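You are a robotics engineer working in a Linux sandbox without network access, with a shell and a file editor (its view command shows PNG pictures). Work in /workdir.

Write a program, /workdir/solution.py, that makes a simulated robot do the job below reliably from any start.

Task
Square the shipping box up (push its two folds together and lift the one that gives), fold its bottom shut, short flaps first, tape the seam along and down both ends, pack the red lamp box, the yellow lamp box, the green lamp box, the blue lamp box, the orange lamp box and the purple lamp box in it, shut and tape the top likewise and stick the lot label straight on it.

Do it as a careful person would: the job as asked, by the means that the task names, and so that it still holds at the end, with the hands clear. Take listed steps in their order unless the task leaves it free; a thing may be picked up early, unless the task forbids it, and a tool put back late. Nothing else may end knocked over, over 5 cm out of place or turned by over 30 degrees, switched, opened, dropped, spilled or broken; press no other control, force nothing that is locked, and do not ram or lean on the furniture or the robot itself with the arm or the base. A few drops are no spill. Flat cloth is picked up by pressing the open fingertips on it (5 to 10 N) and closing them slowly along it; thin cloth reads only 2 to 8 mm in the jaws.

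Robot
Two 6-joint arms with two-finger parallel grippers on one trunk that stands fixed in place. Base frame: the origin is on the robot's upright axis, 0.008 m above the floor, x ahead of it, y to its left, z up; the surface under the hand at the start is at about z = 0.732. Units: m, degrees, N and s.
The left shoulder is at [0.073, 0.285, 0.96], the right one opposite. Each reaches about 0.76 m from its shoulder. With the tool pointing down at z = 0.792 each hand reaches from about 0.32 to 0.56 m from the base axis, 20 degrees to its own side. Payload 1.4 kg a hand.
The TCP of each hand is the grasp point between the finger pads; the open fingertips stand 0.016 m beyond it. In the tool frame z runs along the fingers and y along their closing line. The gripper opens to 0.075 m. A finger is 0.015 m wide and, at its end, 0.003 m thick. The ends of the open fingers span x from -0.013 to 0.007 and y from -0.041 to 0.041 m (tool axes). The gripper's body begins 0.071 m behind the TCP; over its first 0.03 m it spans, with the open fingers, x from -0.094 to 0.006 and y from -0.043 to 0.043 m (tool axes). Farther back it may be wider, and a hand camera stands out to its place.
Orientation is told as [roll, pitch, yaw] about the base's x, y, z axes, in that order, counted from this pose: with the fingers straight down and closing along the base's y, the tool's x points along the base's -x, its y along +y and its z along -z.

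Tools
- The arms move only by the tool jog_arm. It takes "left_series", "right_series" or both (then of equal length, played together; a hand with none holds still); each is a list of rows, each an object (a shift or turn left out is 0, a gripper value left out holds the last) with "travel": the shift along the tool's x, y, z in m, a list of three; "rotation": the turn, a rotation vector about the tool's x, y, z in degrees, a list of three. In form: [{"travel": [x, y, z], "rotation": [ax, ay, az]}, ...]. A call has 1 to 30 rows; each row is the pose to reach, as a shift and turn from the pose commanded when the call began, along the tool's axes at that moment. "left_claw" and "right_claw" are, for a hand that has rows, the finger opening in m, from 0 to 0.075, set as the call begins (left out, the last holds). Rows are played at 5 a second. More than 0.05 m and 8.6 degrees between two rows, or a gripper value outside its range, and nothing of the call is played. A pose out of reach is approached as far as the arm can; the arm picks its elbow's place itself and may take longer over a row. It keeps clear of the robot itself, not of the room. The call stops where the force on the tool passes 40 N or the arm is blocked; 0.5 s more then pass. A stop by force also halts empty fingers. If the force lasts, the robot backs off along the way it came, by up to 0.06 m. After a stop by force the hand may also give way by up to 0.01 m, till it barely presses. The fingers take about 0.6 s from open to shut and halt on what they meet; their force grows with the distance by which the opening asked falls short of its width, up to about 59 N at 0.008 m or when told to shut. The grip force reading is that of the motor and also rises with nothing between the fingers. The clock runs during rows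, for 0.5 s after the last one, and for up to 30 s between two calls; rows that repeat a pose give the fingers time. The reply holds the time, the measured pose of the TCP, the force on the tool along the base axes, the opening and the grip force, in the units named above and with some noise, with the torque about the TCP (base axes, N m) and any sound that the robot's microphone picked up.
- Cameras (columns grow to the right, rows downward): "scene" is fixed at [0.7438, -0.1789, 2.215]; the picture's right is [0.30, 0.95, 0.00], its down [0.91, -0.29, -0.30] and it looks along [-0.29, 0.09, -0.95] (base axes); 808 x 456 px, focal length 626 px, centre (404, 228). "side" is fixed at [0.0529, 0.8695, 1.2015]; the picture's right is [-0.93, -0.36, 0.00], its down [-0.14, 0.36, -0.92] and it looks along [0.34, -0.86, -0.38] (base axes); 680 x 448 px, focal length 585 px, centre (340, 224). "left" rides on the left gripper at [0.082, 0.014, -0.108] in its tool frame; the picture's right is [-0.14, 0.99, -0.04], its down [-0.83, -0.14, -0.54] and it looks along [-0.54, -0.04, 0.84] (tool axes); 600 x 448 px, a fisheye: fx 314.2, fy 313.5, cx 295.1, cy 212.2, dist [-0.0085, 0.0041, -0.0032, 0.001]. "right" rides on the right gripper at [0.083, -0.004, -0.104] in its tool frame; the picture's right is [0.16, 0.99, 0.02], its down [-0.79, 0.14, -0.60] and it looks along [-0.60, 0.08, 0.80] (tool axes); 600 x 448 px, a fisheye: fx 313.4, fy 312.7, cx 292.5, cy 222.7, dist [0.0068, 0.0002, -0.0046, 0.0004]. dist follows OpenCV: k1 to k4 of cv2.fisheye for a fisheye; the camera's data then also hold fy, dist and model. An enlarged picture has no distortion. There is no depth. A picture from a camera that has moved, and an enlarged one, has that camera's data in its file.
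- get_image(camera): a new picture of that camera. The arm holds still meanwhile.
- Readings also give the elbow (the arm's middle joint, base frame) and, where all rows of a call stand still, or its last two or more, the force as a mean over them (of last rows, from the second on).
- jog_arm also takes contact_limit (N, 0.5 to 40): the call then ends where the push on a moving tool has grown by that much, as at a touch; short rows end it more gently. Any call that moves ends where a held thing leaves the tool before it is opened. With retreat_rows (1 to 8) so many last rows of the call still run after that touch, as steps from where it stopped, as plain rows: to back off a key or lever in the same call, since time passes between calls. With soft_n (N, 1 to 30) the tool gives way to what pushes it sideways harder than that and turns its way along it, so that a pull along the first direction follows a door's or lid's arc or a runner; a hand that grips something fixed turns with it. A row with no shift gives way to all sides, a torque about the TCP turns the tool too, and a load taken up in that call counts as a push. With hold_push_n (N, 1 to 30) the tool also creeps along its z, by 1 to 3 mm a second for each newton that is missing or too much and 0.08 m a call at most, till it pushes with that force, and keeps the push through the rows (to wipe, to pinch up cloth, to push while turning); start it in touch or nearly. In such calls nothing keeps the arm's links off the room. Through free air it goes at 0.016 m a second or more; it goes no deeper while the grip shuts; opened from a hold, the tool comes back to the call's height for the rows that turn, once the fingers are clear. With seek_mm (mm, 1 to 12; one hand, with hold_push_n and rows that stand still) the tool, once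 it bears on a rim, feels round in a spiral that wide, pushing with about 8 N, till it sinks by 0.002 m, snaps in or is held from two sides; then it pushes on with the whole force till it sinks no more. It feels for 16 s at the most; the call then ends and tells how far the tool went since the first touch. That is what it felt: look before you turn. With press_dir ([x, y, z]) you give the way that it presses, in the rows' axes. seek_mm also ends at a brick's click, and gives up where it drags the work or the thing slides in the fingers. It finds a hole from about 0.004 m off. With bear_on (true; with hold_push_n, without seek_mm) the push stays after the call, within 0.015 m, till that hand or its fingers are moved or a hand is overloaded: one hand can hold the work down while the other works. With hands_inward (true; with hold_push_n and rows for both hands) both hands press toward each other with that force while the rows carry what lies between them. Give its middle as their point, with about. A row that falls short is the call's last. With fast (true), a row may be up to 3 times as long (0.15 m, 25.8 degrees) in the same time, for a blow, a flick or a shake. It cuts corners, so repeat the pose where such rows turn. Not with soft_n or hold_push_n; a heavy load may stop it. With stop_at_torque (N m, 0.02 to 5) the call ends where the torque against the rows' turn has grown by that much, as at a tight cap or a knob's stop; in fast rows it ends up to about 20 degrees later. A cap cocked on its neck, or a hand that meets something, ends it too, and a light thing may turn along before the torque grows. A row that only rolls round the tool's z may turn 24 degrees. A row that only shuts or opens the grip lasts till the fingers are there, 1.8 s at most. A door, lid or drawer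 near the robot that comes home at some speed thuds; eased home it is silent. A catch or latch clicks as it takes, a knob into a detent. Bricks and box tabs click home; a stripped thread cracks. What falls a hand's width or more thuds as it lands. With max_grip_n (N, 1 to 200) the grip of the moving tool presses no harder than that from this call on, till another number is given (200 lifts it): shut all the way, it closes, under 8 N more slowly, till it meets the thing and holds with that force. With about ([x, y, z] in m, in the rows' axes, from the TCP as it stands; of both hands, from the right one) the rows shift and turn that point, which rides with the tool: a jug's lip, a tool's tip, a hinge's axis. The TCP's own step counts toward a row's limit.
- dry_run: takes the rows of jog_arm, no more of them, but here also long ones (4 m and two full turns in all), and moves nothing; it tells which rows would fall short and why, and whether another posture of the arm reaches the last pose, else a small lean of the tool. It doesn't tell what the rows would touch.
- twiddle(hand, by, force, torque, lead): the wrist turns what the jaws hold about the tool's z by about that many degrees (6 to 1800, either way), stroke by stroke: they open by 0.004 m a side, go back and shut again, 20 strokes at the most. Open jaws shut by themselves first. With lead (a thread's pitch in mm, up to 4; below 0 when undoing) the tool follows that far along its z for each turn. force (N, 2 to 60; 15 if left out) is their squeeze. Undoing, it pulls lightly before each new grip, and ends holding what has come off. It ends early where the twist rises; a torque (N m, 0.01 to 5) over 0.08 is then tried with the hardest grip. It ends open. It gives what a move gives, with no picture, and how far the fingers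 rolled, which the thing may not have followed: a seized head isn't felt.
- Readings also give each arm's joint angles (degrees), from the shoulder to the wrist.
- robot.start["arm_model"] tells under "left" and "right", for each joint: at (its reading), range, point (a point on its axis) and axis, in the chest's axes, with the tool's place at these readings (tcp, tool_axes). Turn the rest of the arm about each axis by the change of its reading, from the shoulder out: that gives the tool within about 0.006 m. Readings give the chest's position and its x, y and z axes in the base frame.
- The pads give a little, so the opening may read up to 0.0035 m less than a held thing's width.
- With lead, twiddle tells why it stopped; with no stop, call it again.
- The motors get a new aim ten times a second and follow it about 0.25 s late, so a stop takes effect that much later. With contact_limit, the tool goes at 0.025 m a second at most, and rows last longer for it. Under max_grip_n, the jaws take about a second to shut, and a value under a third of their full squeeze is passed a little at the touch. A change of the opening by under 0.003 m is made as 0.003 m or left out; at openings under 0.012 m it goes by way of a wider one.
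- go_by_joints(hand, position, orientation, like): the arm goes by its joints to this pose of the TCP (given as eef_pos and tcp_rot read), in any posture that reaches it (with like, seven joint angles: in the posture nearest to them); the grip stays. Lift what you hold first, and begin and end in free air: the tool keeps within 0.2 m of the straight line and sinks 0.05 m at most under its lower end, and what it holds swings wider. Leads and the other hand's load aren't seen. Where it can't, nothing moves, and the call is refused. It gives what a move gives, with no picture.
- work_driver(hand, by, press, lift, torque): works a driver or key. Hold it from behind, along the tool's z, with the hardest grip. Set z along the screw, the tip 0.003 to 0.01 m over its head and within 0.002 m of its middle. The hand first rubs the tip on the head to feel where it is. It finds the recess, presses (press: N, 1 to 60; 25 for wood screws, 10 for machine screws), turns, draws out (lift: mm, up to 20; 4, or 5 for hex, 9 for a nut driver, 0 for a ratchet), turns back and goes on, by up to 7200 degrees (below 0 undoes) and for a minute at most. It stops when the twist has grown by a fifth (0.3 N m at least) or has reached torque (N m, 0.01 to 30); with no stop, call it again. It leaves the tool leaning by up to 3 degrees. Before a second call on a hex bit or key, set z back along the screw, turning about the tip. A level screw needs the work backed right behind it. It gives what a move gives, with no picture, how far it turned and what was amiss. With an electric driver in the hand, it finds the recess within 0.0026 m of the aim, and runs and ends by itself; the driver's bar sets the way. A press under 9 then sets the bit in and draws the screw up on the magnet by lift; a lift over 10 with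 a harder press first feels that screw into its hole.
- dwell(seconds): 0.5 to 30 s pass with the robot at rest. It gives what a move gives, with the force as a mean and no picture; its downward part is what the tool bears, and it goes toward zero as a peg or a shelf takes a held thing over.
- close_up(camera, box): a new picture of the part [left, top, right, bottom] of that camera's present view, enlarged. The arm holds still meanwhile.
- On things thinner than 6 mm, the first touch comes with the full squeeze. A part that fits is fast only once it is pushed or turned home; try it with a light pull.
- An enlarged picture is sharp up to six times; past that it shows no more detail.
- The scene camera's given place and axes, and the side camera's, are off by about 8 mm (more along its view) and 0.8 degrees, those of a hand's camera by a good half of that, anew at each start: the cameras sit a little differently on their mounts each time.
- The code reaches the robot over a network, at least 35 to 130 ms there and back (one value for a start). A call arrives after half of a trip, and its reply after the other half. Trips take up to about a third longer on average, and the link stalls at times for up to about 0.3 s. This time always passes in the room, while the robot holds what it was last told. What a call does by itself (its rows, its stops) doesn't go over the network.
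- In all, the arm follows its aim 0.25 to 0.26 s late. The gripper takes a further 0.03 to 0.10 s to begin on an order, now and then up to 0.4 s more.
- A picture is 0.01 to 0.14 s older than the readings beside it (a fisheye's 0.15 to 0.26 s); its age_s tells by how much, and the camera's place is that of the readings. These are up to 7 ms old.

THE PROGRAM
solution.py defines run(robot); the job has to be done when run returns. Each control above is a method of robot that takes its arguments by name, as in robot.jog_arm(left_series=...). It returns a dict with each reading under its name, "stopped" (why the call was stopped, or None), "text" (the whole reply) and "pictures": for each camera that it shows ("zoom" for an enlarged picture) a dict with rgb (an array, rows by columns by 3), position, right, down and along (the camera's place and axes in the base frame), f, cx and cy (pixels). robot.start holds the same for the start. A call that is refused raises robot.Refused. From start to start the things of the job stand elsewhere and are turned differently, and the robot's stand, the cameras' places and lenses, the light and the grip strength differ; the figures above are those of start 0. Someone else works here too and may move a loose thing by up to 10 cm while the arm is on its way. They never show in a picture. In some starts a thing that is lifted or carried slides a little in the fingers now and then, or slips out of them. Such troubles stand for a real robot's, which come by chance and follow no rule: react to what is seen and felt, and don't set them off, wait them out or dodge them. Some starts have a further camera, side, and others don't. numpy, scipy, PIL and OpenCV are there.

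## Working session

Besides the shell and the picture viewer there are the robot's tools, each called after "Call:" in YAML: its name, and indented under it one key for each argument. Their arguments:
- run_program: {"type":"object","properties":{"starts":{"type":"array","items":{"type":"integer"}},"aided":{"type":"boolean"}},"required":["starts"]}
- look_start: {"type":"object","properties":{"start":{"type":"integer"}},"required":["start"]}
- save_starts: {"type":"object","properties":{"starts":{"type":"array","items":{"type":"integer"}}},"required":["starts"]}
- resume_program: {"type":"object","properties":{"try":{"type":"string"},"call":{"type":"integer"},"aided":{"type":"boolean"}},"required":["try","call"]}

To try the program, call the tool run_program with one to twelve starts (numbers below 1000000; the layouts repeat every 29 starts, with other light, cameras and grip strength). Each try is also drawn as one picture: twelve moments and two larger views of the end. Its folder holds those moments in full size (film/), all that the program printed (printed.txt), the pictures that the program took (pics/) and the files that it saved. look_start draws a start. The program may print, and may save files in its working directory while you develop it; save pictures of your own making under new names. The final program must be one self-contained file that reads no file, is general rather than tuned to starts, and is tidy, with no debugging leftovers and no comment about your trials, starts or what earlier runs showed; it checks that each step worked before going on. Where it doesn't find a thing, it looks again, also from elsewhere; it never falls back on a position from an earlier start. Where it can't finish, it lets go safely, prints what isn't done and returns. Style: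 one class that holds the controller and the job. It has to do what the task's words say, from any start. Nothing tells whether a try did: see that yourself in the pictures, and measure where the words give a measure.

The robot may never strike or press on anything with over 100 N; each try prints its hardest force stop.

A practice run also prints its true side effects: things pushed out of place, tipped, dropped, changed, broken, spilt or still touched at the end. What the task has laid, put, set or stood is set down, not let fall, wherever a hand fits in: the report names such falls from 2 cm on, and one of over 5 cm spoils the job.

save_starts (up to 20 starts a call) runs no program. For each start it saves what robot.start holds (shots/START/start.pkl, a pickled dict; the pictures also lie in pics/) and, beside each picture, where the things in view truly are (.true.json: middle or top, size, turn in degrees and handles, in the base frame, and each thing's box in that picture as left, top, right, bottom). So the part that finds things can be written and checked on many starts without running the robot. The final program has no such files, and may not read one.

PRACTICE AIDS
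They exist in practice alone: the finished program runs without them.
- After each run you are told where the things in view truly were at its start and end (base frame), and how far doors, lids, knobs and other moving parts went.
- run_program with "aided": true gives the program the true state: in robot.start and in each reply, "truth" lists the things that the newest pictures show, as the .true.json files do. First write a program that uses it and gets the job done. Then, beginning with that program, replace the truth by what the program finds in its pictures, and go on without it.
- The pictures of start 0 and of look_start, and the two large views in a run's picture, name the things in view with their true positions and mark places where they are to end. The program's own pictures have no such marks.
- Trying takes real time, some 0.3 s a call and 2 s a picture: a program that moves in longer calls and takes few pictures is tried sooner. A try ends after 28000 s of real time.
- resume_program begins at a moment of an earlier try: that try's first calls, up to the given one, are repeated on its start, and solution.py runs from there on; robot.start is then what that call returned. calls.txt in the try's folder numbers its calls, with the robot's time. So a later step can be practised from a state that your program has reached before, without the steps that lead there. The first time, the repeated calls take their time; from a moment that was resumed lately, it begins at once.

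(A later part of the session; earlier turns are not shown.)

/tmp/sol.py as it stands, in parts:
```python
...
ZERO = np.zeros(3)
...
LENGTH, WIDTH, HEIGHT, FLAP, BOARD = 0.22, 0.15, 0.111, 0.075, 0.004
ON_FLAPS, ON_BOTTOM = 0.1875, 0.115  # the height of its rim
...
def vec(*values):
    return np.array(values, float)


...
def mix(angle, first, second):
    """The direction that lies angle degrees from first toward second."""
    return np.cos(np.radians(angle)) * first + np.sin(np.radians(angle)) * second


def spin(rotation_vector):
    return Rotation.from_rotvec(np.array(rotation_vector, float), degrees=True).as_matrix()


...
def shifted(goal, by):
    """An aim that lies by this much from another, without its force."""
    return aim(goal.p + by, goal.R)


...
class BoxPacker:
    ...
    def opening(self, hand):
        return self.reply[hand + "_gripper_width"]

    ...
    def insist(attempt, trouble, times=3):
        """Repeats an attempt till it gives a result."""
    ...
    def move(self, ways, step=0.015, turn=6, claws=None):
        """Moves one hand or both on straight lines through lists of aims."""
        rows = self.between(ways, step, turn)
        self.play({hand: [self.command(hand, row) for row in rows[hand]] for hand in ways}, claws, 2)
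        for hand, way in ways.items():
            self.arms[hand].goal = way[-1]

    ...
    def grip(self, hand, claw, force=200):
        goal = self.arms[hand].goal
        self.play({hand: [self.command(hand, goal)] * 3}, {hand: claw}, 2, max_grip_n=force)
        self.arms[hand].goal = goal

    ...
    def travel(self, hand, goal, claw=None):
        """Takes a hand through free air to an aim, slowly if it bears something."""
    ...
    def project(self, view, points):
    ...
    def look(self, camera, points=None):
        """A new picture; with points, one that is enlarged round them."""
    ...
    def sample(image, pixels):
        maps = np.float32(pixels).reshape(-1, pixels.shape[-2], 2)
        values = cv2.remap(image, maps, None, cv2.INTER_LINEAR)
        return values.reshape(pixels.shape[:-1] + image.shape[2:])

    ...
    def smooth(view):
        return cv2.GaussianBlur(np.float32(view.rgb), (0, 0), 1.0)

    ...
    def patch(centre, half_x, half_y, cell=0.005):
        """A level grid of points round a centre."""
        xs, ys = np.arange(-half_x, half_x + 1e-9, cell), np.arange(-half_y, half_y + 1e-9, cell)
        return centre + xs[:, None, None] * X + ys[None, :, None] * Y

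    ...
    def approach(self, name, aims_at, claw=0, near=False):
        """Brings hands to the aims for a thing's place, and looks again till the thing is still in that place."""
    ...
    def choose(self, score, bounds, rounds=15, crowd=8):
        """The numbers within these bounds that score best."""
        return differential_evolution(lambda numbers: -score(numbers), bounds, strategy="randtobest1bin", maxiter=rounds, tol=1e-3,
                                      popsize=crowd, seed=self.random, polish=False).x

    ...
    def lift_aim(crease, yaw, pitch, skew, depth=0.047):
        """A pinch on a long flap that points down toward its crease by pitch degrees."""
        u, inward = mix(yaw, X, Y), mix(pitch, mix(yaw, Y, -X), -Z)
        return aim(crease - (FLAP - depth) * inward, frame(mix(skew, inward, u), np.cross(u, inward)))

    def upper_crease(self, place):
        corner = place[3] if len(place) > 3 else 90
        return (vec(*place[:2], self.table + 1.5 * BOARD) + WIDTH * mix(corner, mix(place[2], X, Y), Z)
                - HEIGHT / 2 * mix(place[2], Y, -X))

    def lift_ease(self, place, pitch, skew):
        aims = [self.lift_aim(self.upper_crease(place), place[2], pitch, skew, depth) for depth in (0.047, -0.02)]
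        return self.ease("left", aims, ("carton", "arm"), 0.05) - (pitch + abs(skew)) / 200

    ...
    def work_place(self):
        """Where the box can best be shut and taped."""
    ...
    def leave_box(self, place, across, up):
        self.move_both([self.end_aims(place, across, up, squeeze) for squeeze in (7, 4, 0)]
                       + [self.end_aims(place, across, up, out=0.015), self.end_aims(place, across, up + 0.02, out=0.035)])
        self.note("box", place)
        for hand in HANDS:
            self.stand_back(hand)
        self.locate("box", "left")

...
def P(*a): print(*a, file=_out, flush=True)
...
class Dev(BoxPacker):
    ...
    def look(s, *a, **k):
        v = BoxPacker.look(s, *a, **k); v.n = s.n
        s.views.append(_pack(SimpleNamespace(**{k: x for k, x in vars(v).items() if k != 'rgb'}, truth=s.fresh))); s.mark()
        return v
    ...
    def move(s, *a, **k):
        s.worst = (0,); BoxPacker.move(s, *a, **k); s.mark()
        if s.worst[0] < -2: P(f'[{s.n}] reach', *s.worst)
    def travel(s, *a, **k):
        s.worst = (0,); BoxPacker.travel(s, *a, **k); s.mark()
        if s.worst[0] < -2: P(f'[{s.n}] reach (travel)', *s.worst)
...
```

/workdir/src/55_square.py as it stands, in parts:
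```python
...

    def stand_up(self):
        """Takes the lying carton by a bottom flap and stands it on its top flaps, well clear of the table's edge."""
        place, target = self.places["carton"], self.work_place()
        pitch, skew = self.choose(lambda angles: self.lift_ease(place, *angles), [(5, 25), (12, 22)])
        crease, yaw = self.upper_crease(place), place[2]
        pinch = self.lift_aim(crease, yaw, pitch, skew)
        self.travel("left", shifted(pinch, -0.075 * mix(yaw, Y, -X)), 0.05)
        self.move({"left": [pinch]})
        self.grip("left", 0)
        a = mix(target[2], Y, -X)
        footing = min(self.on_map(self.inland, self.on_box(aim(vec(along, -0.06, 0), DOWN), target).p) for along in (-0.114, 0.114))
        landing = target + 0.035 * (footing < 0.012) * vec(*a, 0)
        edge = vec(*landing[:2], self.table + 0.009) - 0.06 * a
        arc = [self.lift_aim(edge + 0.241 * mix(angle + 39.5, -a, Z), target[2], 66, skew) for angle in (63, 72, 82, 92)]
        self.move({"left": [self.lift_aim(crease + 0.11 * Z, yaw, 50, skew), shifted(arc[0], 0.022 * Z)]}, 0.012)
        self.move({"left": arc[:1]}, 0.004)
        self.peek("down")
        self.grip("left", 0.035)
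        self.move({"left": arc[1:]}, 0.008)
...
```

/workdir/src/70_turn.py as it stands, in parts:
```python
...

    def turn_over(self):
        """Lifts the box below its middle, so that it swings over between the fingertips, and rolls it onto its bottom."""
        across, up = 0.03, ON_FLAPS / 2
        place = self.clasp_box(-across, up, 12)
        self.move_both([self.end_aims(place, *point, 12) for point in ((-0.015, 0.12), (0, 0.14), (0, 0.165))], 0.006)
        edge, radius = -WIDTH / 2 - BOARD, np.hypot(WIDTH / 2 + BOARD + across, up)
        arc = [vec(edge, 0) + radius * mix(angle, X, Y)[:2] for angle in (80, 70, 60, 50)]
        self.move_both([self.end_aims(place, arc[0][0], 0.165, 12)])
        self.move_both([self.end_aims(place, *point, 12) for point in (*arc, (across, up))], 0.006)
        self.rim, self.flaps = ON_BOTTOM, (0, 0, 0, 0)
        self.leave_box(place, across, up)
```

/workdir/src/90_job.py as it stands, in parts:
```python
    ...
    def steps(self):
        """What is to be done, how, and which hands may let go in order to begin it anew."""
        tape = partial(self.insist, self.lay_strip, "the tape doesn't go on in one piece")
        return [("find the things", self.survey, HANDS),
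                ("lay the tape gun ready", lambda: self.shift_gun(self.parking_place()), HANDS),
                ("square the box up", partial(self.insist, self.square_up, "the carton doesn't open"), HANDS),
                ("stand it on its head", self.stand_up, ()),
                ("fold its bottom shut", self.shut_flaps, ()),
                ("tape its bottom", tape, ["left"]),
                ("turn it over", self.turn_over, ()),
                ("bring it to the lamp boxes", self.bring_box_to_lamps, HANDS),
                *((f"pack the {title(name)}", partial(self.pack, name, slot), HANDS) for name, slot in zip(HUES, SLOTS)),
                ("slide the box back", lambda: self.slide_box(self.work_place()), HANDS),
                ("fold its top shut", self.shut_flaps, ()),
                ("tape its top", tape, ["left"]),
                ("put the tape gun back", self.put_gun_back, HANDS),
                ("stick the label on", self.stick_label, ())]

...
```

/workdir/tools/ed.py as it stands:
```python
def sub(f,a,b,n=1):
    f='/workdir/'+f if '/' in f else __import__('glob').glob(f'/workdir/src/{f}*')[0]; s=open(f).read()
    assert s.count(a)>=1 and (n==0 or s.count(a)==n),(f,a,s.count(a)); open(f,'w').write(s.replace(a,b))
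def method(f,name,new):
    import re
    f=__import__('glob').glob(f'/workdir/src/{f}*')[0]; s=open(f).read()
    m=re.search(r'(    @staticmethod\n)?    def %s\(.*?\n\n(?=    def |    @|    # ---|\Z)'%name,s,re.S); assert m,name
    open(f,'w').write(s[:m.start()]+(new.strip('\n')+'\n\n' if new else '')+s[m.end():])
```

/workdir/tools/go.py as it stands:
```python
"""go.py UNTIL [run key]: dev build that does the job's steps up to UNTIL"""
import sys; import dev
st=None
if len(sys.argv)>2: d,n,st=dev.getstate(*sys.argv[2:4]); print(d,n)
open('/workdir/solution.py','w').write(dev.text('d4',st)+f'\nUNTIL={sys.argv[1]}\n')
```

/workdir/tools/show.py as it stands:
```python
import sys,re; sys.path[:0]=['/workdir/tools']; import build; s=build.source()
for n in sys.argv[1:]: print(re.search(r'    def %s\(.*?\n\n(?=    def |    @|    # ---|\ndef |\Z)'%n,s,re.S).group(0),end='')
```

```bash
cd /workdir; rm -rf /tmp/src_153; cp -r src /tmp/src_153; ./py tools/show.py turn_over; cat > /tmp/e.py <<'EOF'
import sys; sys.path[:0]=['/workdir/tools']
from ed import *
sub('55','''        place, target = self.places["carton"], self.work_place()
        pitch, skew = self.choose(lambda angles: self.lift_ease(place, *angles), [(5, 25), (12, 22)])
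        crease, yaw = self.upper_crease(place), place[2]
        pinch = self.lift_aim(crease, yaw, pitch, skew)
        self.travel("left", shifted(pinch, -0.075 * mix(yaw, Y, -X)), 0.05)
        self.move({"left": [pinch]})
        self.grip("left", 0)
        a = mix(target[2], Y, -X)
''','''        target = self.work_place()
        skew = self.insist(self.pinch_flap, "the left hand gets no hold of the carton")
        crease, yaw, a = self.upper_crease(self.places["carton"]), self.places["carton"][2], mix(target[2], Y, -X)
''')
sub('55','''    def stand_up(self):
''','''    def pinch_flap(self):
        """Shuts the left fingers on the lying carton's upper flap. If they feel its board, this tells their skew on it."""
        def pinch(place, back=0):
            return shifted(self.lift_aim(self.upper_crease(place), place[2], pitch, skew), back * mix(place[2], -Y, X))

        pitch, skew = self.choose(lambda angles: self.lift_ease(self.places["carton"], *angles), [(5, 25), (12, 22)])
        P("   before", self.places["carton"])
        place = self.approach("carton", lambda place: {"left": pinch(place, 0.075)}, 0.05)
        P("   after ", place)
        self.move({"left": [pinch(place)]})
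        self.grip("left", 0)
        if self.opening("left") > BOARD / 5:
            return skew
        self.grip("left", 0.05)
        self.move({"left": [pinch(place, 0.075)]})
        return None

    def stand_up(self):
''')
sub('70','''    def turn_over(self):
        """Lifts the box below its middle, so that it swings over between the fingertips, and rolls it onto its bottom."""
''','''    def stands_open(self):
        """Whether the box's upper end is open, so that the scene camera looks into its shade."""
        place, view = self.places["box"], self.look("scene")
        mouth = vec(*place[:2], self.table + ON_FLAPS) + self.patch(ZERO, 0.095, 0.06) @ spin(place[2] * Z).T
        light = self.sample(self.smooth(view), self.project(view, mouth)).sum(-1) / self.card["scene"].sum()
        P("   shade", np.percentile(light, 10))
        return np.percentile(light, 10) < 0.8

    def turn_over(self):
        """Lifts the box below its middle, so that it swings over between the fingertips, and rolls it onto its bottom.

        It tells whether the box turned.
        """
''')
sub('70','''        self.leave_box(place, across, up)
''','''        self.leave_box(place, across, up)
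        if not self.stands_open():
            self.rim, self.flaps = ON_FLAPS, (90, 90, 90, 90)
        return self.rim == ON_BOTTOM
''')
sub('90','''("turn it over", self.turn_over, ())''','''("turn it over", partial(self.insist, self.turn_over, "the box doesn't swing over"), ())''')
EOF
./py /tmp/e.py; ./py tools/show.py turn_over; cd tools; ../py go.py 19
```

```text
    def turn_over(self):
        """Lifts the box below its middle, so that it swings over between the fingertips, and rolls it onto its bottom."""
        across, up = 0.03, ON_FLAPS / 2
        place = self.clasp_box(-across, up, 12)
        self.move_both([self.end_aims(place, *point, 12) for point in ((-0.015, 0.12), (0, 0.14), (0, 0.165))], 0.006)
        edge, radius = -WIDTH / 2 - BOARD, np.hypot(WIDTH / 2 + BOARD + across, up)
        arc = [vec(edge, 0) + radius * mix(angle, X, Y)[:2] for angle in (80, 70, 60, 50)]
        self.move_both([self.end_aims(place, arc[0][0], 0.165, 12)])
        self.move_both([self.end_aims(place, *point, 12) for point in (*arc, (across, up))], 0.006)
        self.rim, self.flaps = ON_BOTTOM, (0, 0, 0, 0)
        self.leave_box(place, across, up)

    def turn_over(self):
        """Lifts the box below its middle, so that it swings over between the fingertips, and rolls it onto its bottom.

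        It tells whether the box turned.
        """
        across, up = 0.03, ON_FLAPS / 2
        place = self.clasp_box(-across, up, 12)
        self.move_both([self.end_aims(place, *point, 12) for point in ((-0.015, 0.12), (0, 0.14), (0, 0.165))], 0.006)
        edge, radius = -WIDTH / 2 - BOARD, np.hypot(WIDTH / 2 + BOARD + across, up)
        arc = [vec(edge, 0) + radius * mix(angle, X, Y)[:2] for angle in (80, 70, 60, 50)]
        self.move_both([self.end_aims(place, arc[0][0], 0.165, 12)])
        self.move_both([self.end_aims(place, *point, 12) for point in (*arc, (across, up))], 0.006)
        self.rim, self.flaps = ON_BOTTOM, (0, 0, 0, 0)
        self.leave_box(place, across, up)
        if not self.stands_open():
            self.rim, self.flaps = ON_FLAPS, (90, 90, 90, 90)
        return self.rim == ON_BOTTOM
```

Call:
run_program:
  starts: [285,286,287,288,289,290,291,292,293,294,295,296]
  aided: true

```text
start 285: the program ran to its end; ended at 1130 s after 504 calls; force stops 0; side effects: none; picture: runs/154_start285/film.png
truly, at the start (base frame, m): shipping box middle [0.407, 0.104, 0.749], turned -56.0 degrees; red lamp box middle [0.529, -0.314, 0.791], turned 161.0 degrees; shipping box inside top [0.366, 0.076, 0.826], turned -56.0 degrees; yellow lamp box middle [0.328, -0.181, 0.791], turned -52.0 degrees; green lamp box middle [0.443, -0.212, 0.791], turned -85.0 degrees; blue lamp box middle [0.44, -0.333, 0.791], turned -79.0 degrees; orange lamp box middle [0.356, -0.468, 0.791], turned 104.0 degrees; purple lamp box middle [0.333, -0.292, 0.791], turned -156.0 degrees; lot label middle [0.44, 0.53, 0.822], turned -79.0 degrees; shipping box left bottom flap middle [0.313, 0.083, 0.756], turned to 0.0 degrees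 (shut 90.0, open 0.0); shipping box front bottom flap middle [0.329, 0.051, 0.749], turned to 0.0 degrees (shut 90.0, open 0.0); shipping box left wall middle [0.388, 0.133, 0.756], turned to 2.0 degrees (shut 90.0, open 0.0); shipping box back bottom flap middle [0.413, -0.073, 0.758], turned to 0.0 degrees (shut 90.0, open 0.0); shipping box back wall middle [0.491, -0.021, 0.758], turned to 178.0 degrees (shut 90.0, open 0.0); shipping box left top flap middle [0.462, 0.183, 0.756], turned to 0.0 degrees (shut 90.0, open 0.0); shipping box front top flap middle [0.485, 0.156, 0.749], turned to 0.0 degrees (shut 90.0, open 0.0)
truly, at the end (base frame, m): shipping box middle [0.487, 0.131, 0.805], turned -61.0 degrees; red lamp box middle [0.427, 0.172, 0.798], turned -153.0 degrees; shipping box inside top [0.419, 0.094, 0.755], turned -61.0 degrees; yellow lamp box middle [0.491, 0.057, 0.798], turned 118.0 degrees; green lamp box middle [0.456, 0.118, 0.794], turned -62.0 degrees; blue lamp box middle [0.372, 0.146, 0.798], turned 117.0 degrees; purple lamp box middle [0.4, 0.088, 0.794], turned -152.0 degrees; lot label middle [0.453, 0.11, 0.862], turned -152.0 degrees; shipping box left top flap middle [0.385, 0.158, 0.857], turned to 89.8 degrees (shut 90.0, open 0.0); shipping box left wall middle [0.366, 0.191, 0.805], turned to 88.9 degrees (shut 90.0, open 0.0); blue tape gun middle [0.429, 0.375, 0.776], turned -1.0 degrees; shipping box right top flap middle [0.455, 0.028, 0.857], turned to 89.8 degrees (shut 90.0, open 0.0); shipping box back top flap middle [0.387, 0.073, 0.86], turned to 89.9 degrees (shut 90.0, open 0.0); shipping box back wall middle [0.353, 0.055, 0.805], turned to 91.1 degrees (shut 90.0, open 0.0); shipping box right wall middle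 [0.474, -0.005, 0.805], turned to 88.9 degrees (shut 90.0, open 0.0); shipping box front top flap middle [0.453, 0.113, 0.86], turned to 90.1 degrees (shut 90.0, open 0.0)
truly, parts that move: shipping box left bottom flap turns from 90 (shut) to 0 (open) degrees: 0 at the start, 0 to 114.5 on the way, 89.7 at the end; shipping box front bottom flap turns from 90 (shut) to 0 (open) degrees: 0 at the start, -4.1 to 90.3 on the way, 90 at the end; shipping box left wall turns from 90 (shut) to 0 (open) degrees: 2 at the start, 2 to 135 on the way, 88.9 at the end; shipping box back bottom flap turns from 90 (shut) to 0 (open) degrees: 0 at the start, -7.2 to 90.3 on the way, 90 at the end; shipping box back wall turns from 90 (shut) to 0 (open) degrees: 178 at the start, 45 to 178 on the way, 91.1 at the end; shipping box left top flap turns from 90 (shut) to 0 (open) degrees: 0 at the start, 0 to 98.9 on the way, 89.8 at the end; shipping box front top flap turns from 90 (shut) to 0 (open) degrees: 0 at the start, -0.4 to 90.3 on the way, 90.1 at the end; shipping box back top flap turns from 90 (shut) to 0 (open) degrees: 0 at the start, -5.8 to 90.3 on the way, 89.9 at the end

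start 286: the program ran to its end; ended at 1228 s after 541 calls; force stops 0; side effects: none; picture: runs/154_start286/film.png
truly, at the start (base frame, m): red lamp box middle [0.474, -0.3, 0.787], turned 140.0 degrees; shipping box inside top [0.365, 0.136, 0.822], turned -95.0 degrees; yellow lamp box middle [0.375, -0.303, 0.787], turned 31.0 degrees; green lamp box middle [0.611, -0.287, 0.787], turned 124.0 degrees; blue lamp box middle [0.523, -0.224, 0.787], turned 98.0 degrees; orange lamp box middle [0.46, -0.384, 0.787], turned 76.0 degrees; purple lamp box middle [0.351, -0.198, 0.787], turned 171.0 degrees; lot label middle [0.382, 0.511, 0.819], turned -81.0 degrees; shipping box back bottom flap middle [0.307, -0.009, 0.755], turned to 0.0 degrees (shut 90.0, open 0.0); shipping box right bottom flap middle [0.307, -0.045, 0.748], turned to -0.0 degrees (shut 90.0, open 0.0); shipping box front bottom flap middle [0.321, 0.14, 0.746], turned to 0.0 degrees (shut 90.0, open 0.0); shipping box back wall middle [0.4, -0.018, 0.755], turned to 178.0 degrees (shut 90.0, open 0.0); shipping box left bottom flap middle [0.328, 0.174, 0.752], turned to 0.0 degrees (shut 90.0, open 0.0); shipping box right wall middle [0.397, -0.054, 0.748], turned to 2.0 degrees (shut 90.0, open 0.0); shipping box left wall middle [0.418, 0.166, 0.752], turned to 2.0 degrees (shut 90.0, open 0.0); shipping box back top flap middle [0.493, -0.027, 0.755], turned to 0.0 degrees (shut 90.0, open 0.0)
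truly, at the end (base frame, m): shipping box middle [0.49, 0.089, 0.801], turned -64.0 degrees; red lamp box middle [0.431, 0.132, 0.794], turned 27.0 degrees; shipping box inside top [0.421, 0.056, 0.752], turned -64.0 degrees; yellow lamp box middle [0.497, 0.011, 0.794], turned -153.0 degrees; green lamp box middle [0.466, 0.07, 0.79], turned -152.0 degrees; blue lamp box middle [0.377, 0.107, 0.794], turned -65.0 degrees; orange lamp box middle [0.441, -0.016, 0.794], turned -64.0 degrees; purple lamp box middle [0.408, 0.042, 0.791], turned -63.0 degrees; lot label middle [0.459, 0.07, 0.859], turned -154.0 degrees; shipping box right top flap middle [0.453, -0.013, 0.853], turned to 89.8 degrees (shut 90.0, open 0.0); shipping box back top flap middle [0.389, 0.034, 0.857], turned to 90.1 degrees (shut 90.0, open 0.0); shipping box back wall middle [0.355, 0.017, 0.801], turned to 92.2 degrees (shut 90.0, open 0.0); label feeder middle [0.42, 0.517, 0.781], turned -82.0 degrees; shipping box left top flap middle [0.391, 0.12, 0.853], turned to 89.8 degrees (shut 90.0, open 0.0); shipping box right wall middle [0.471, -0.047, 0.801], turned to 87.8 degrees (shut 90.0, open 0.0); shipping box left wall middle [0.373, 0.154, 0.801], turned to 87.8 degrees (shut 90.0, open 0.0)
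truly, parts that move: shipping box back bottom flap turns from 90 (shut) to 0 (open) degrees: 0 at the start, -12.1 to 90.3 on the way, 90 at the end; shipping box right bottom flap turns from 90 (shut) to 0 (open) degrees: -0 at the start, -0 to 110.7 on the way, 89.7 at the end; shipping box front bottom flap turns from 90 (shut) to 0 (open) degrees: 0 at the start, -3.1 to 90.3 on the way, 90 at the end; shipping box back wall turns from 90 (shut) to 0 (open) degrees: 178 at the start, 45 to 178 on the way, 92.2 at the end; shipping box left bottom flap turns from 90 (shut) to 0 (open) degrees: 0 at the start, 0 to 112.2 on the way, 89.7 at the end; shipping box right wall turns from 90 (shut) to 0 (open) degrees: 2 at the start, 2 to 135 on the way, 87.8 at the end; shipping box left wall turns from 90 (shut) to 0 (open) degrees: 2 at the start, 2 to 135 on the way, 87.8 at the end; shipping box back top flap turns from 90 (shut) to 0 (open) degrees: 0 at the start, -2.4 to 90.3 on the way, 90.1 at the end

start 287: the program ran to its end; ended at 1213 s after 561 calls; force stops 0; side effects: none; picture: runs/154_start287/film.png
truly, at the start (base frame, m): red lamp box middle [0.34, -0.25, 0.779], turned -153.0 degrees; shipping box inside top [0.418, 0.144, 0.815], turned -88.0 degrees; yellow lamp box middle [0.37, -0.418, 0.779], turned 113.0 degrees; green lamp box middle [0.334, -0.144, 0.779], turned 92.0 degrees; blue lamp box middle [0.535, -0.141, 0.779], turned -76.0 degrees; orange lamp box middle [0.356, -0.336, 0.779], turned 160.0 degrees; purple lamp box middle [0.495, -0.291, 0.779], turned -51.0 degrees; lot label middle [0.41, 0.568, 0.811], turned -86.0 degrees; shipping box front bottom flap middle [0.373, 0.142, 0.738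], turned to 0.0 degrees (shut 90.0, open 0.0); shipping box left bottom flap middle [0.376, 0.177, 0.745], turned to 0.0 degrees (shut 90.0, open 0.0); shipping box back bottom flap middle [0.379, -0.008, 0.747], turned to 0.0 degrees (shut 90.0, open 0.0); shipping box left wall middle [0.466, 0.181, 0.745], turned to 2.0 degrees (shut 90.0, open 0.0); shipping box right bottom flap middle [0.384, -0.043, 0.741], turned to -0.0 degrees (shut 90.0, open 0.0); shipping box back wall middle [0.473, -0.004, 0.747], turned to 178.0 degrees (shut 90.0, open 0.0); shipping box right wall middle [0.474, -0.04, 0.741], turned to 2.0 degrees (shut 90.0, open 0.0); shipping box left top flap middle [0.556, 0.184, 0.745], turned to 0.0 degrees (shut 90.0, open 0.0)
truly, at the end (base frame, m): shipping box middle [0.524, 0.092, 0.794], turned -72.0 degrees; red lamp box middle [0.475, 0.139, 0.786], turned 16.0 degrees; shipping box inside top [0.451, 0.068, 0.744], turned -72.0 degrees; yellow lamp box middle [0.519, 0.016, 0.786], turned -72.0 degrees; green lamp box middle [0.495, 0.08, 0.782], turned 19.0 degrees; blue lamp box middle [0.412, 0.123, 0.786], turned -164.0 degrees; orange lamp box middle [0.457, -0.002, 0.786], turned -73.0 degrees; purple lamp box middle [0.431, 0.062, 0.782], turned 18.0 degrees; lot label middle [0.487, 0.079, 0.851], turned -162.0 degrees; blue tape gun middle [0.409, 0.387, 0.765], turned 9.0 degrees; shipping box left top flap middle [0.429, 0.137, 0.846], turned to 89.9 degrees (shut 90.0, open 0.0); shipping box left wall middle [0.416, 0.173, 0.794], turned to 88.9 degrees (shut 90.0, open 0.0); label feeder middle [0.448, 0.571, 0.774], turned -86.0 degrees; shipping box right top flap middle [0.474, -0.004, 0.846], turned to 89.9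 degrees (shut 90.0, open 0.0); shipping box back top flap middle [0.415, 0.053, 0.849], turned to 90.2 degrees (shut 90.0, open 0.0); shipping box back wall middle [0.379, 0.041, 0.794], turned to 91.1 degrees (shut 90.0, open 0.0)
truly, parts that move: shipping box front bottom flap turns from 90 (shut) to 0 (open) degrees: 0 at the start, -6.4 to 90.3 on the way, 90 at the end; shipping box left bottom flap turns from 90 (shut) to 0 (open) degrees: 0 at the start, 0 to 112.4 on the way, 89.7 at the end; shipping box back bottom flap turns from 90 (shut) to 0 (open) degrees: 0 at the start, -6 to 90.3 on the way, 90 at the end; shipping box left wall turns from 90 (shut) to 0 (open) degrees: 2 at the start, 2 to 135 on the way, 88.9 at the end; shipping box right bottom flap turns from 90 (shut) to 0 (open) degrees: -0 at the start, -0 to 108.6 on the way, 89.7 at the end; shipping box back wall turns from 90 (shut) to 0 (open) degrees: 178 at the start, 45 to 178 on the way, 91.1 at the end; shipping box right wall turns from 90 (shut) to 0 (open) degrees: 2 at the start, 2 to 135 on the way, 88.9 at the end; shipping box left top flap turns from 90 (shut) to 0 (open) degrees: 0 at the start, 0 to 101.7 on the way, 89.9 at the end

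start 288: the program ran to its end; ended at 1228 s after 575 calls; force stops 0; side effects: none; picture: runs/154_start288/film.png
truly, at the start (base frame, m): shipping box middle [0.45, 0.141, 0.733], turned -85.0 degrees; red lamp box middle [0.367, -0.471, 0.774], turned 109.0 degrees; shipping box inside top [0.401, 0.137, 0.81], turned -85.0 degrees; yellow lamp box middle [0.318, -0.257, 0.774], turned -66.0 degrees; green lamp box middle [0.384, -0.158, 0.774], turned 149.0 degrees; blue lamp box middle [0.294, -0.392, 0.774], turned -113.0 degrees; orange lamp box middle [0.481, -0.243, 0.774], turned -67.0 degrees; purple lamp box middle [0.445, -0.394, 0.774], turned 94.0 degrees; lot label middle [0.357, 0.53, 0.806], turned -109.0 degrees; shipping box back bottom flap middle [0.369, -0.016, 0.742], turned to 0.0 degrees (shut 90.0, open 0.0); shipping box front bottom flap middle [0.357, 0.133, 0.733], turned to 0.0 degrees (shut 90.0, open 0.0); shipping box left bottom flap middle [0.357, 0.169, 0.74], turned to 0.0 degrees (shut 90.0, open 0.0); shipping box back wall middle [0.463, -0.008, 0.742], turned to 178.0 degrees (shut 90.0, open 0.0); shipping box left wall middle [0.447, 0.176, 0.74], turned to 2.0 degrees (shut 90.0, open 0.0); shipping box back top flap middle [0.556, 0.0, 0.742], turned to -0.0 degrees (shut 90.0, open 0.0); shipping box front top flap middle [0.544, 0.149, 0.733], turned to 0.0 degrees (shut 90.0, open 0.0)
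truly, at the end (base frame, m): shipping box middle [0.49, 0.106, 0.789], turned -63.0 degrees; red lamp box middle [0.436, 0.147, 0.782], turned 24.0 degrees; shipping box inside top [0.422, 0.071, 0.739], turned -63.0 degrees; yellow lamp box middle [0.496, 0.03, 0.782], turned 114.0 degrees; green lamp box middle [0.466, 0.088, 0.778], turned 116.0 degrees; blue lamp box middle [0.377, 0.121, 0.782], turned 114.0 degrees; orange lamp box middle [0.435, 0.005, 0.782], turned -65.0 degrees; purple lamp box middle [0.404, 0.067, 0.778], turned 116.0 degrees; lot label middle [0.453, 0.088, 0.846], turned -153.0 degrees; shipping box back top flap middle [0.389, 0.051, 0.844], turned to 90.2 degrees (shut 90.0, open 0.0); shipping box back wall middle [0.355, 0.033, 0.789], turned to 91.0 degrees (shut 90.0, open 0.0); shipping box right top flap middle [0.456, 0.004, 0.841], turned to 89.9 degrees (shut 90.0, open 0.0); shipping box left top flap middle [0.389, 0.135, 0.841], turned to 89.9 degrees (shut 90.0, open 0.0); shipping box front top flap middle [0.456, 0.088, 0.844], turned to 90.2 degrees (shut 90.0, open 0.0); shipping box right wall middle [0.473, -0.03, 0.789], turned to 89.0 degrees (shut 90.0, open 0.0); shipping box back bottom flap middle [0.389, 0.051, 0.733], turned to 90.0 degrees (shut 90.0, open 0.0)
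truly, parts that move: shipping box back bottom flap turns from 90 (shut) to 0 (open) degrees: 0 at the start, -8.7 to 90.3 on the way, 90 at the end; shipping box front bottom flap turns from 90 (shut) to 0 (open) degrees: 0 at the start, -6 to 90.3 on the way, 90 at the end; shipping box left bottom flap turns from 90 (shut) to 0 (open) degrees: 0 at the start, 0 to 110.4 on the way, 89.7 at the end; shipping box back wall turns from 90 (shut) to 0 (open) degrees: 178 at the start, 45 to 178 on the way, 91 at the end; shipping box left wall turns from 90 (shut) to 0 (open) degrees: 2 at the start, 2 to 135 on the way, 89 at the end; shipping box back top flap turns from 90 (shut) to 0 (open) degrees: -0 at the start, -4.7 to 90.3 on the way, 90.2 at the end; shipping box front top flap turns from 90 (shut) to 0 (open) degrees: 0 at the start, -2.2 to 90.3 on the way, 90.2 at the end; shipping box left top flap turns from 90 (shut) to 0 (open) degrees: 0 at the start, 0 to 100.4 on the way, 89.9 at the end

start 289: the program ran to its end; ended at 1254 s after 560 calls; force stops 0; side effects: none; picture: runs/154_start289/film.png
truly, at the start (base frame, m): shipping box middle [0.478, 0.057, 0.732], turned -80.0 degrees; red lamp box middle [0.352, -0.347, 0.774], turned -15.0 degrees; shipping box inside top [0.429, 0.048, 0.809], turned -80.0 degrees; yellow lamp box middle [0.314, -0.181, 0.774], turned -121.0 degrees; green lamp box middle [0.488, -0.255, 0.774], turned -57.0 degrees; blue lamp box middle [0.396, -0.416, 0.774], turned -96.0 degrees; orange lamp box middle [0.487, -0.495, 0.774], turned 102.0 degrees; purple lamp box middle [0.335, -0.487, 0.774], turned 58.0 degrees; lot label middle [0.405, 0.457, 0.805], turned -112.0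 degrees; shipping box left bottom flap middle [0.383, 0.076, 0.738], turned to 0.0 degrees (shut 90.0, open 0.0); shipping box front bottom flap middle [0.385, 0.04, 0.732], turned to 0.0 degrees (shut 90.0, open 0.0); shipping box back bottom flap middle [0.411, -0.107, 0.741], turned to 0.0 degrees (shut 90.0, open 0.0); shipping box left wall middle [0.472, 0.091, 0.738], turned to 2.0 degrees (shut 90.0, open 0.0); shipping box right bottom flap middle [0.421, -0.141, 0.735], turned to -0.0 degrees (shut 90.0, open 0.0); blue tape gun middle [0.404, 0.244, 0.759], turned 6.0 degrees; shipping box back wall middle [0.504, -0.091, 0.741], turned to 178.0 degrees (shut 90.0, open 0.0)
truly, at the end (base frame, m): shipping box middle [0.488, 0.04, 0.788], turned -59.0 degrees; red lamp box middle [0.429, 0.083, 0.781], turned -151.0 degrees; shipping box inside top [0.422, 0.001, 0.738], turned -59.0 degrees; yellow lamp box middle [0.499, -0.035, 0.781], turned -60.0 degrees; green lamp box middle [0.467, 0.023, 0.777], turned 31.0 degrees; blue lamp box middle [0.374, 0.052, 0.781], turned 118.0 degrees; orange lamp box middle [0.443, -0.063, 0.781], turned -62.0 degrees; purple lamp box middle [0.409, -0.006, 0.777], turned 120.0 degrees; lot label middle [0.456, 0.021, 0.845], turned -149.0 degrees
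truly, parts that move: shipping box left bottom flap turns from 90 (shut) to 0 (open) degrees: 0 at the start, 0 to 111.1 on the way, 89.7 at the end; shipping box front bottom flap turns from 90 (shut) to 0 (open) degrees: 0 at the start, -4.9 to 90.3 on the way, 90 at the end; shipping box back bottom flap turns from 90 (shut) to 0 (open) degrees: 0 at the start, -5 to 90.3 on the way, 90 at the end; shipping box left wall turns from 90 (shut) to 0 (open) degrees: 2 at the start, 2 to 135 on the way, 89 at the end; shipping box right bottom flap turns from 90 (shut) to 0 (open) degrees: -0 at the start, -0 to 111.3 on the way, 89.7 at the end; shipping box back wall turns from 90 (shut) to 0 (open) degrees: 178 at the start, 45 to 178 on the way, 91 at the end; shipping box back top flap turns from 90 (shut) to 0 (open) degrees: 0 at the start, -9 to 90.3 on the way, 90.2 at the end; shipping box left top flap turns from 90 (shut) to 0 (open) degrees: 0 at the start, 0 to 97.2 on the way, 89.9 at the end

start 290: the program ran to its end; ended at 1119 s after 510 calls; force stops 0; side effects: none; picture: runs/154_start290/film.png
truly, at the start (base frame, m): shipping box middle [0.376, 0.024, 0.733], turned -95.0 degrees; red lamp box middle [0.451, -0.425, 0.774], turned 109.0 degrees; shipping box inside top [0.327, 0.028, 0.81], turned -95.0 degrees; yellow lamp box middle [0.371, -0.567, 0.774], turned -118.0 degrees; green lamp box middle [0.291, -0.366, 0.774], turned -100.0 degrees; blue lamp box middle [0.374, -0.293, 0.774], turned -75.0 degrees; orange lamp box middle [0.566, -0.272, 0.774], turned 73.0 degrees; purple lamp box middle [0.455, -0.336, 0.774], turned -155.0 degrees; lot label middle [0.386, 0.468, 0.806], turned -91.0 degrees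; shipping box back bottom flap middle [0.271, -0.118, 0.742], turned to 0.0 degrees (shut 90.0, open 0.0); shipping box front bottom flap middle [0.283, 0.032, 0.733], turned to 0.0 degrees (shut 90.0, open 0.0); shipping box left bottom flap middle [0.289, 0.066, 0.74], turned to 0.0 degrees (shut 90.0, open 0.0); shipping box right bottom flap middle [0.272, -0.153, 0.736], turned to -0.0 degrees (shut 90.0, open 0.0); shipping box back wall middle [0.364, -0.125, 0.742], turned to 178.0 degrees (shut 90.0, open 0.0); shipping box left wall middle [0.379, 0.059, 0.74], turned to 2.0 degrees (shut 90.0, open 0.0); shipping box right wall middle [0.361, -0.16, 0.736], turned to 2.0 degrees (shut 90.0, open 0.0)
truly, at the end (base frame, m): shipping box middle [0.518, -0.033, 0.789], turned -69.0 degrees; red lamp box middle [0.467, 0.02, 0.781], turned 19.0 degrees; shipping box inside top [0.446, -0.06, 0.739], turned -69.0 degrees; yellow lamp box middle [0.516, -0.113, 0.781], turned 19.0 degrees; green lamp box middle [0.491, -0.047, 0.777], turned -69.0 degrees; blue lamp box middle [0.407, -0.005, 0.781], turned 109.0 degrees; orange lamp box middle [0.456, -0.128, 0.781], turned -71.0 degrees; purple lamp box middle [0.431, -0.067, 0.778], turned -70.0 degrees; lot label middle [0.483, -0.048, 0.846], turned -159.0 degrees; shipping box back top flap middle [0.411, -0.076, 0.844], turned to 90.2 degrees (shut 90.0, open 0.0); shipping box back wall middle [0.375, -0.09, 0.789], turned to 91.4 degrees (shut 90.0, open 0.0); shipping box right top flap middle [0.472, -0.13, 0.841], turned to 89.9 degrees (shut 90.0, open 0.0); shipping box right wall middle [0.486, -0.166, 0.789], turned to 88.6 degrees (shut 90.0, open 0.0); shipping box front top flap middle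 [0.482, -0.046, 0.844], turned to 90.2 degrees (shut 90.0, open 0.0); shipping box left top flap middle [0.421, 0.008, 0.841], turned to 89.9 degrees (shut 90.0, open 0.0); shipping box back bottom flap middle [0.411, -0.076, 0.733], turned to 90.0 degrees (shut 90.0, open 0.0)
truly, parts that move: shipping box back bottom flap turns from 90 (shut) to 0 (open) degrees: 0 at the start, -10.5 to 90.3 on the way, 90 at the end; shipping box front bottom flap turns from 90 (shut) to 0 (open) degrees: 0 at the start, -7 to 90.3 on the way, 90 at the end; shipping box left bottom flap turns from 90 (shut) to 0 (open) degrees: 0 at the start, 0 to 113.4 on the way, 89.7 at the end; shipping box right bottom flap turns from 90 (shut) to 0 (open) degrees: -0 at the start, -0 to 111.2 on the way, 89.7 at the end; shipping box back wall turns from 90 (shut) to 0 (open) degrees: 178 at the start, 45 to 178 on the way, 91.4 at the end; shipping box left wall turns from 90 (shut) to 0 (open) degrees: 2 at the start, 2 to 135 on the way, 88.6 at the end; shipping box right wall turns from 90 (shut) to 0 (open) degrees: 2 at the start, 2 to 91.7 on the way, 88.6 at the end; shipping box back top flap turns from 90 (shut) to 0 (open) degrees: 0 at the start, -8 to 90.3 on the way, 90.2 at the end

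start 291: the program ran to its end; ended at 1206 s after 547 calls; force stops 0; side effects: none; picture: runs/154_start291/film.png
truly, at the start (base frame, m): shipping box middle [0.448, 0.016, 0.74], turned -78.0 degrees; red lamp box middle [0.44, -0.463, 0.78], turned -162.0 degrees; shipping box inside top [0.399, 0.007, 0.816], turned -78.0 degrees; yellow lamp box middle [0.415, -0.3, 0.78], turned 118.0 degrees; green lamp box middle [0.693, -0.321, 0.78], turned -69.0 degrees; blue lamp box middle [0.608, -0.332, 0.78], turned 47.0 degrees; orange lamp box middle [0.518, -0.373, 0.78], turned -122.0 degrees; purple lamp box middle [0.526, -0.454, 0.78], turned 157.0 degrees; lot label middle [0.416, 0.466, 0.813], turned -91.0 degrees; shipping box left bottom flap middle [0.353, 0.033, 0.746], turned to 0.0 degrees (shut 90.0, open 0.0); shipping box front bottom flap middle [0.356, -0.002, 0.74], turned to 0.0 degrees (shut 90.0, open 0.0); shipping box left wall middle [0.441, 0.051, 0.746], turned to 2.0 degrees (shut 90.0, open 0.0); shipping box back bottom flap middle [0.386, -0.149, 0.749], turned to 0.0 degrees (shut 90.0, open 0.0); shipping box right bottom flap middle [0.397, -0.183, 0.742], turned to -0.0 degrees (shut 90.0, open 0.0); shipping box back wall middle [0.478, -0.13, 0.749], turned to 178.0 degrees (shut 90.0, open 0.0); shipping box left top flap middle [0.529, 0.069, 0.746], turned to 0.0 degrees (shut 90.0, open 0.0)
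truly, at the end (base frame, m): shipping box middle [0.523, 0.011, 0.795], turned -68.0 degrees; red lamp box middle [0.469, 0.058, 0.787], turned 119.0 degrees; shipping box inside top [0.452, -0.018, 0.746], turned -68.0 degrees; yellow lamp box middle [0.523, -0.067, 0.787], turned -70.0 degrees; green lamp box middle [0.499, 0.0, 0.783], turned -158.0 degrees; blue lamp box middle [0.418, 0.039, 0.787], turned -160.0 degrees; orange lamp box middle [0.467, -0.087, 0.787], turned 110.0 degrees; purple lamp box middle [0.442, -0.023, 0.783], turned 20.0 degrees; lot label middle [0.487, -0.006, 0.853], turned -158.0 degrees; label feeder middle [0.454, 0.465, 0.775], turned -91.0 degrees
truly, parts that move: shipping box left bottom flap turns from 90 (shut) to 0 (open) degrees: 0 at the start, 0 to 110.8 on the way, 89.7 at the end; shipping box front bottom flap turns from 90 (shut) to 0 (open) degrees: 0 at the start, -6.4 to 90.3 on the way, 90 at the end; shipping box left wall turns from 90 (shut) to 0 (open) degrees: 2 at the start, 2 to 135 on the way, 88.4 at the end; shipping box back bottom flap turns from 90 (shut) to 0 (open) degrees: 0 at the start, -5.2 to 90.3 on the way, 90 at the end; shipping box right bottom flap turns from 90 (shut) to 0 (open) degrees: -0 at the start, -0 to 111.4 on the way, 89.7 at the end; shipping box back wall turns from 90 (shut) to 0 (open) degrees: 178 at the start, 45 to 178 on the way, 91.6 at the end; shipping box left top flap turns from 90 (shut) to 0 (open) degrees: 0 at the start, 0 to 100.8 on the way, 89.9 at the end; shipping box front top flap turns from 90 (shut) to 0 (open) degrees: 0 at the start, -1.6 to 90.3 on the way, 90.2 at the end

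start 292: the program ran to its end; ended at 1271 s after 563 calls; force stops 0; side effects: none; picture: runs/154_start292/film.png
truly, at the start (base frame, m): shipping box middle [0.429, 0.145, 0.745], turned -77.0 degrees; red lamp box middle [0.451, -0.41, 0.785], turned 179.0 degrees; shipping box inside top [0.38, 0.134, 0.822], turned -77.0 degrees; yellow lamp box middle [0.359, -0.21, 0.785], turned 90.0 degrees; green lamp box middle [0.455, -0.294, 0.785], turned -42.0 degrees; blue lamp box middle [0.486, -0.196, 0.785], turned 94.0 degrees; orange lamp box middle [0.569, -0.193, 0.785], turned -45.0 degrees; purple lamp box middle [0.582, -0.324, 0.785], turned -174.0 degrees; lot label middle [0.554, 0.525, 0.818], turned -90.0 degrees; shipping box front bottom flap middle [0.337, 0.125, 0.745], turned to 0.0 degrees (shut 90.0, open 0.0); shipping box left bottom flap middle [0.333, 0.16, 0.752], turned to 0.0 degrees (shut 90.0, open 0.0); shipping box back bottom flap middle [0.371, -0.022, 0.754], turned to 0.0 degrees (shut 90.0, open 0.0); shipping box right bottom flap middle [0.382, -0.055, 0.748], turned to -0.0 degrees (shut 90.0, open 0.0); shipping box left wall middle [0.421, 0.18, 0.752], turned to 2.0 degrees (shut 90.0, open 0.0); shipping box back wall middle [0.462, -0.001, 0.754], turned to 178.0 degrees (shut 90.0, open 0.0); shipping box right wall middle [0.47, -0.035, 0.748], turned to 2.0 degrees (shut 90.0, open 0.0)
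truly, at the end (base frame, m): shipping box middle [0.524, 0.092, 0.801], turned -72.0 degrees; red lamp box middle [0.472, 0.143, 0.793], turned -162.0 degrees; shipping box inside top [0.452, 0.068, 0.751], turned -72.0 degrees; yellow lamp box middle [0.516, 0.014, 0.793], turned -161.0 degrees; green lamp box middle [0.495, 0.083, 0.789], turned 109.0 degrees; blue lamp box middle [0.414, 0.123, 0.793], turned -162.0 degrees; orange lamp box middle [0.456, -0.007, 0.793], turned 113.0 degrees; purple lamp box middle [0.434, 0.06, 0.789], turned 108.0 degrees; lot label middle [0.49, 0.079, 0.858], turned -162.0 degrees; packing tape roll middle [0.552, -0.494, 0.767], turned 50.0 degrees; shipping box left top flap middle [0.43, 0.136, 0.853], turned to 89.9 degrees (shut 90.0, open 0.0); shipping box left wall middle [0.417, 0.172, 0.801], turned to 88.0 degrees (shut 90.0, open 0.0)
truly, parts that move: shipping box front bottom flap turns from 90 (shut) to 0 (open) degrees: 0 at the start, -5.7 to 90.3 on the way, 90 at the end; shipping box left bottom flap turns from 90 (shut) to 0 (open) degrees: 0 at the start, 0 to 112.5 on the way, 89.7 at the end; shipping box back bottom flap turns from 90 (shut) to 0 (open) degrees: 0 at the start, -5 to 90.3 on the way, 90 at the end; shipping box right bottom flap turns from 90 (shut) to 0 (open) degrees: -0 at the start, -0 to 111.2 on the way, 89.7 at the end; shipping box left wall turns from 90 (shut) to 0 (open) degrees: 2 at the start, 2 to 135 on the way, 88 at the end; shipping box back wall turns from 90 (shut) to 0 (open) degrees: 178 at the start, 45 to 178 on the way, 92 at the end; shipping box right wall turns from 90 (shut) to 0 (open) degrees: 2 at the start, 2 to 91.7 on the way, 88 at the end; shipping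 box left top flap turns from 90 (shut) to 0 (open) degrees: 0 at the start, 0 to 100.4 on the way, 89.9 at the end

start 293: the program ran to its end; ended at 1084 s after 503 calls; force stops 0; side effects: none; picture: runs/154_start293/film.png
truly, at the start (base frame, m): shipping box middle [0.472, 0.069, 0.735], turned -88.0 degrees; red lamp box middle [0.316, -0.224, 0.777], turned 42.0 degrees; shipping box inside top [0.423, 0.068, 0.811], turned -88.0 degrees; yellow lamp box middle [0.383, -0.257, 0.777], turned -160.0 degrees; green lamp box middle [0.384, -0.418, 0.777], turned -133.0 degrees; blue lamp box middle [0.371, -0.509, 0.777], turned 38.0 degrees; orange lamp box middle [0.493, -0.281, 0.777], turned 177.0 degrees; purple lamp box middle [0.378, -0.332, 0.777], turned -2.0 degrees; lot label middle [0.499, 0.501, 0.808], turned -67.0 degrees; shipping box back bottom flap middle [0.383, -0.083, 0.744], turned to 0.0 degrees (shut 90.0, open 0.0); shipping box front bottom flap middle [0.379, 0.066, 0.735], turned to 0.0 degrees (shut 90.0, open 0.0); shipping box left bottom flap middle [0.382, 0.102, 0.741], turned to 0.0 degrees (shut 90.0, open 0.0); shipping box back wall middle [0.477, -0.081, 0.744], turned to 178.0 degrees (shut 90.0, open 0.0); shipping box left wall middle [0.471, 0.104, 0.741], turned to 2.0 degrees (shut 90.0, open 0.0); packing tape roll middle [0.521, -0.506, 0.756], turned 19.0 degrees; shipping box back top flap middle [0.57, -0.078, 0.744], turned to 0.0 degrees (shut 90.0, open 0.0)
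truly, at the end (base frame, m): shipping box middle [0.525, 0.092, 0.79], turned -71.0 degrees; red lamp box middle [0.479, 0.141, 0.784], turned 16.0 degrees; shipping box inside top [0.452, 0.067, 0.741], turned -71.0 degrees; green lamp box middle [0.503, 0.077, 0.78], turned -70.0 degrees; blue lamp box middle [0.418, 0.129, 0.784], turned -74.0 degrees; orange lamp box middle [0.463, -0.007, 0.784], turned 17.0 degrees; purple lamp box middle [0.439, 0.059, 0.78], turned 18.0 degrees; lot label middle [0.489, 0.078, 0.848], turned -161.0 degrees; blue tape gun middle [0.452, 0.34, 0.762], turned 5.0 degrees; shipping box right top flap middle [0.476, -0.005, 0.842], turned to 89.8 degrees (shut 90.0, open 0.0); shipping box left top flap middle [0.43, 0.135, 0.842], turned to 89.8 degrees (shut 90.0, open 0.0); shipping box left wall middle [0.416, 0.17, 0.79], turned to 88.4 degrees (shut 90.0, open 0.0); shipping box back top flap middle [0.417, 0.05, 0.846], turned to 90.0 degrees (shut 90.0, open 0.0); shipping box back wall middle [0.381, 0.037, 0.79], turned to 91.6 degrees (shut 90.0, open 0.0); shipping box right wall middle [0.49, -0.041, 0.79], turned to 88.4 degrees (shut 90.0, open 0.0); label feeder middle [0.535, 0.516, 0.77], turned -67.0 degrees
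truly, parts that move: shipping box back bottom flap turns from 90 (shut) to 0 (open) degrees: 0 at the start, -4.5 to 90.3 on the way, 90 at the end; shipping box front bottom flap turns from 90 (shut) to 0 (open) degrees: 0 at the start, -5.8 to 90.3 on the way, 90 at the end; shipping box left bottom flap turns from 90 (shut) to 0 (open) degrees: 0 at the start, 0 to 112.4 on the way, 89.7 at the end; shipping box back wall turns from 90 (shut) to 0 (open) degrees: 178 at the start, 45 to 178 on the way, 91.6 at the end; shipping box left wall turns from 90 (shut) to 0 (open) degrees: 2 at the start, 2 to 135 on the way, 88.4 at the end; shipping box back top flap turns from 90 (shut) to 0 (open) degrees: 0 at the start, -7.9 to 90.3 on the way, 90 at the end; shipping box left top flap turns from 90 (shut) to 0 (open) degrees: 0 at the start, 0 to 100.2 on the way, 89.8 at the end; shipping box front top flap turns from 90 (shut) to 0 (open) degrees: 0 at the start, -1.1 to 90.3 on the way, 90.2 at the end

start 294: the program ran to its end; ended at 1217 s after 559 calls; force stops 0; side effects: none; picture: runs/154_start294/film.png
truly, at the start (base frame, m): shipping box middle [0.511, 0.119, 0.747], turned -106.0 degrees; red lamp box middle [0.634, -0.303, 0.788], turned 45.0 degrees; shipping box inside top [0.464, 0.133, 0.824], turned -106.0 degrees; yellow lamp box middle [0.554, -0.217, 0.788], turned 139.0 degrees; green lamp box middle [0.428, -0.367, 0.788], turned 16.0 degrees; blue lamp box middle [0.517, -0.28, 0.788], turned -49.0 degrees; orange lamp box middle [0.439, -0.18, 0.788], turned 75.0 degrees; purple lamp box middle [0.609, -0.391, 0.788], turned -122.0 degrees; lot label middle [0.504, 0.481, 0.821], turned -62.0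 degrees; shipping box back bottom flap middle [0.38, 0.001, 0.757], turned to 0.0 degrees (shut 90.0, open 0.0); shipping box right bottom flap middle [0.374, -0.034, 0.75], turned to -0.0 degrees (shut 90.0, open 0.0); shipping box front bottom flap middle [0.421, 0.145, 0.747], turned to 0.0 degrees (shut 90.0, open 0.0); shipping box back wall middle [0.47, -0.025, 0.757], turned to 178.0 degrees (shut 90.0, open 0.0); shipping box right wall middle [0.46, -0.059, 0.75], turned to 2.0 degrees (shut 90.0, open 0.0); shipping box left bottom flap middle [0.434, 0.178, 0.754], turned to 0.0 degrees (shut 90.0, open 0.0); shipping box left wall middle [0.521, 0.153, 0.754], turned to 2.0 degrees (shut 90.0, open 0.0)
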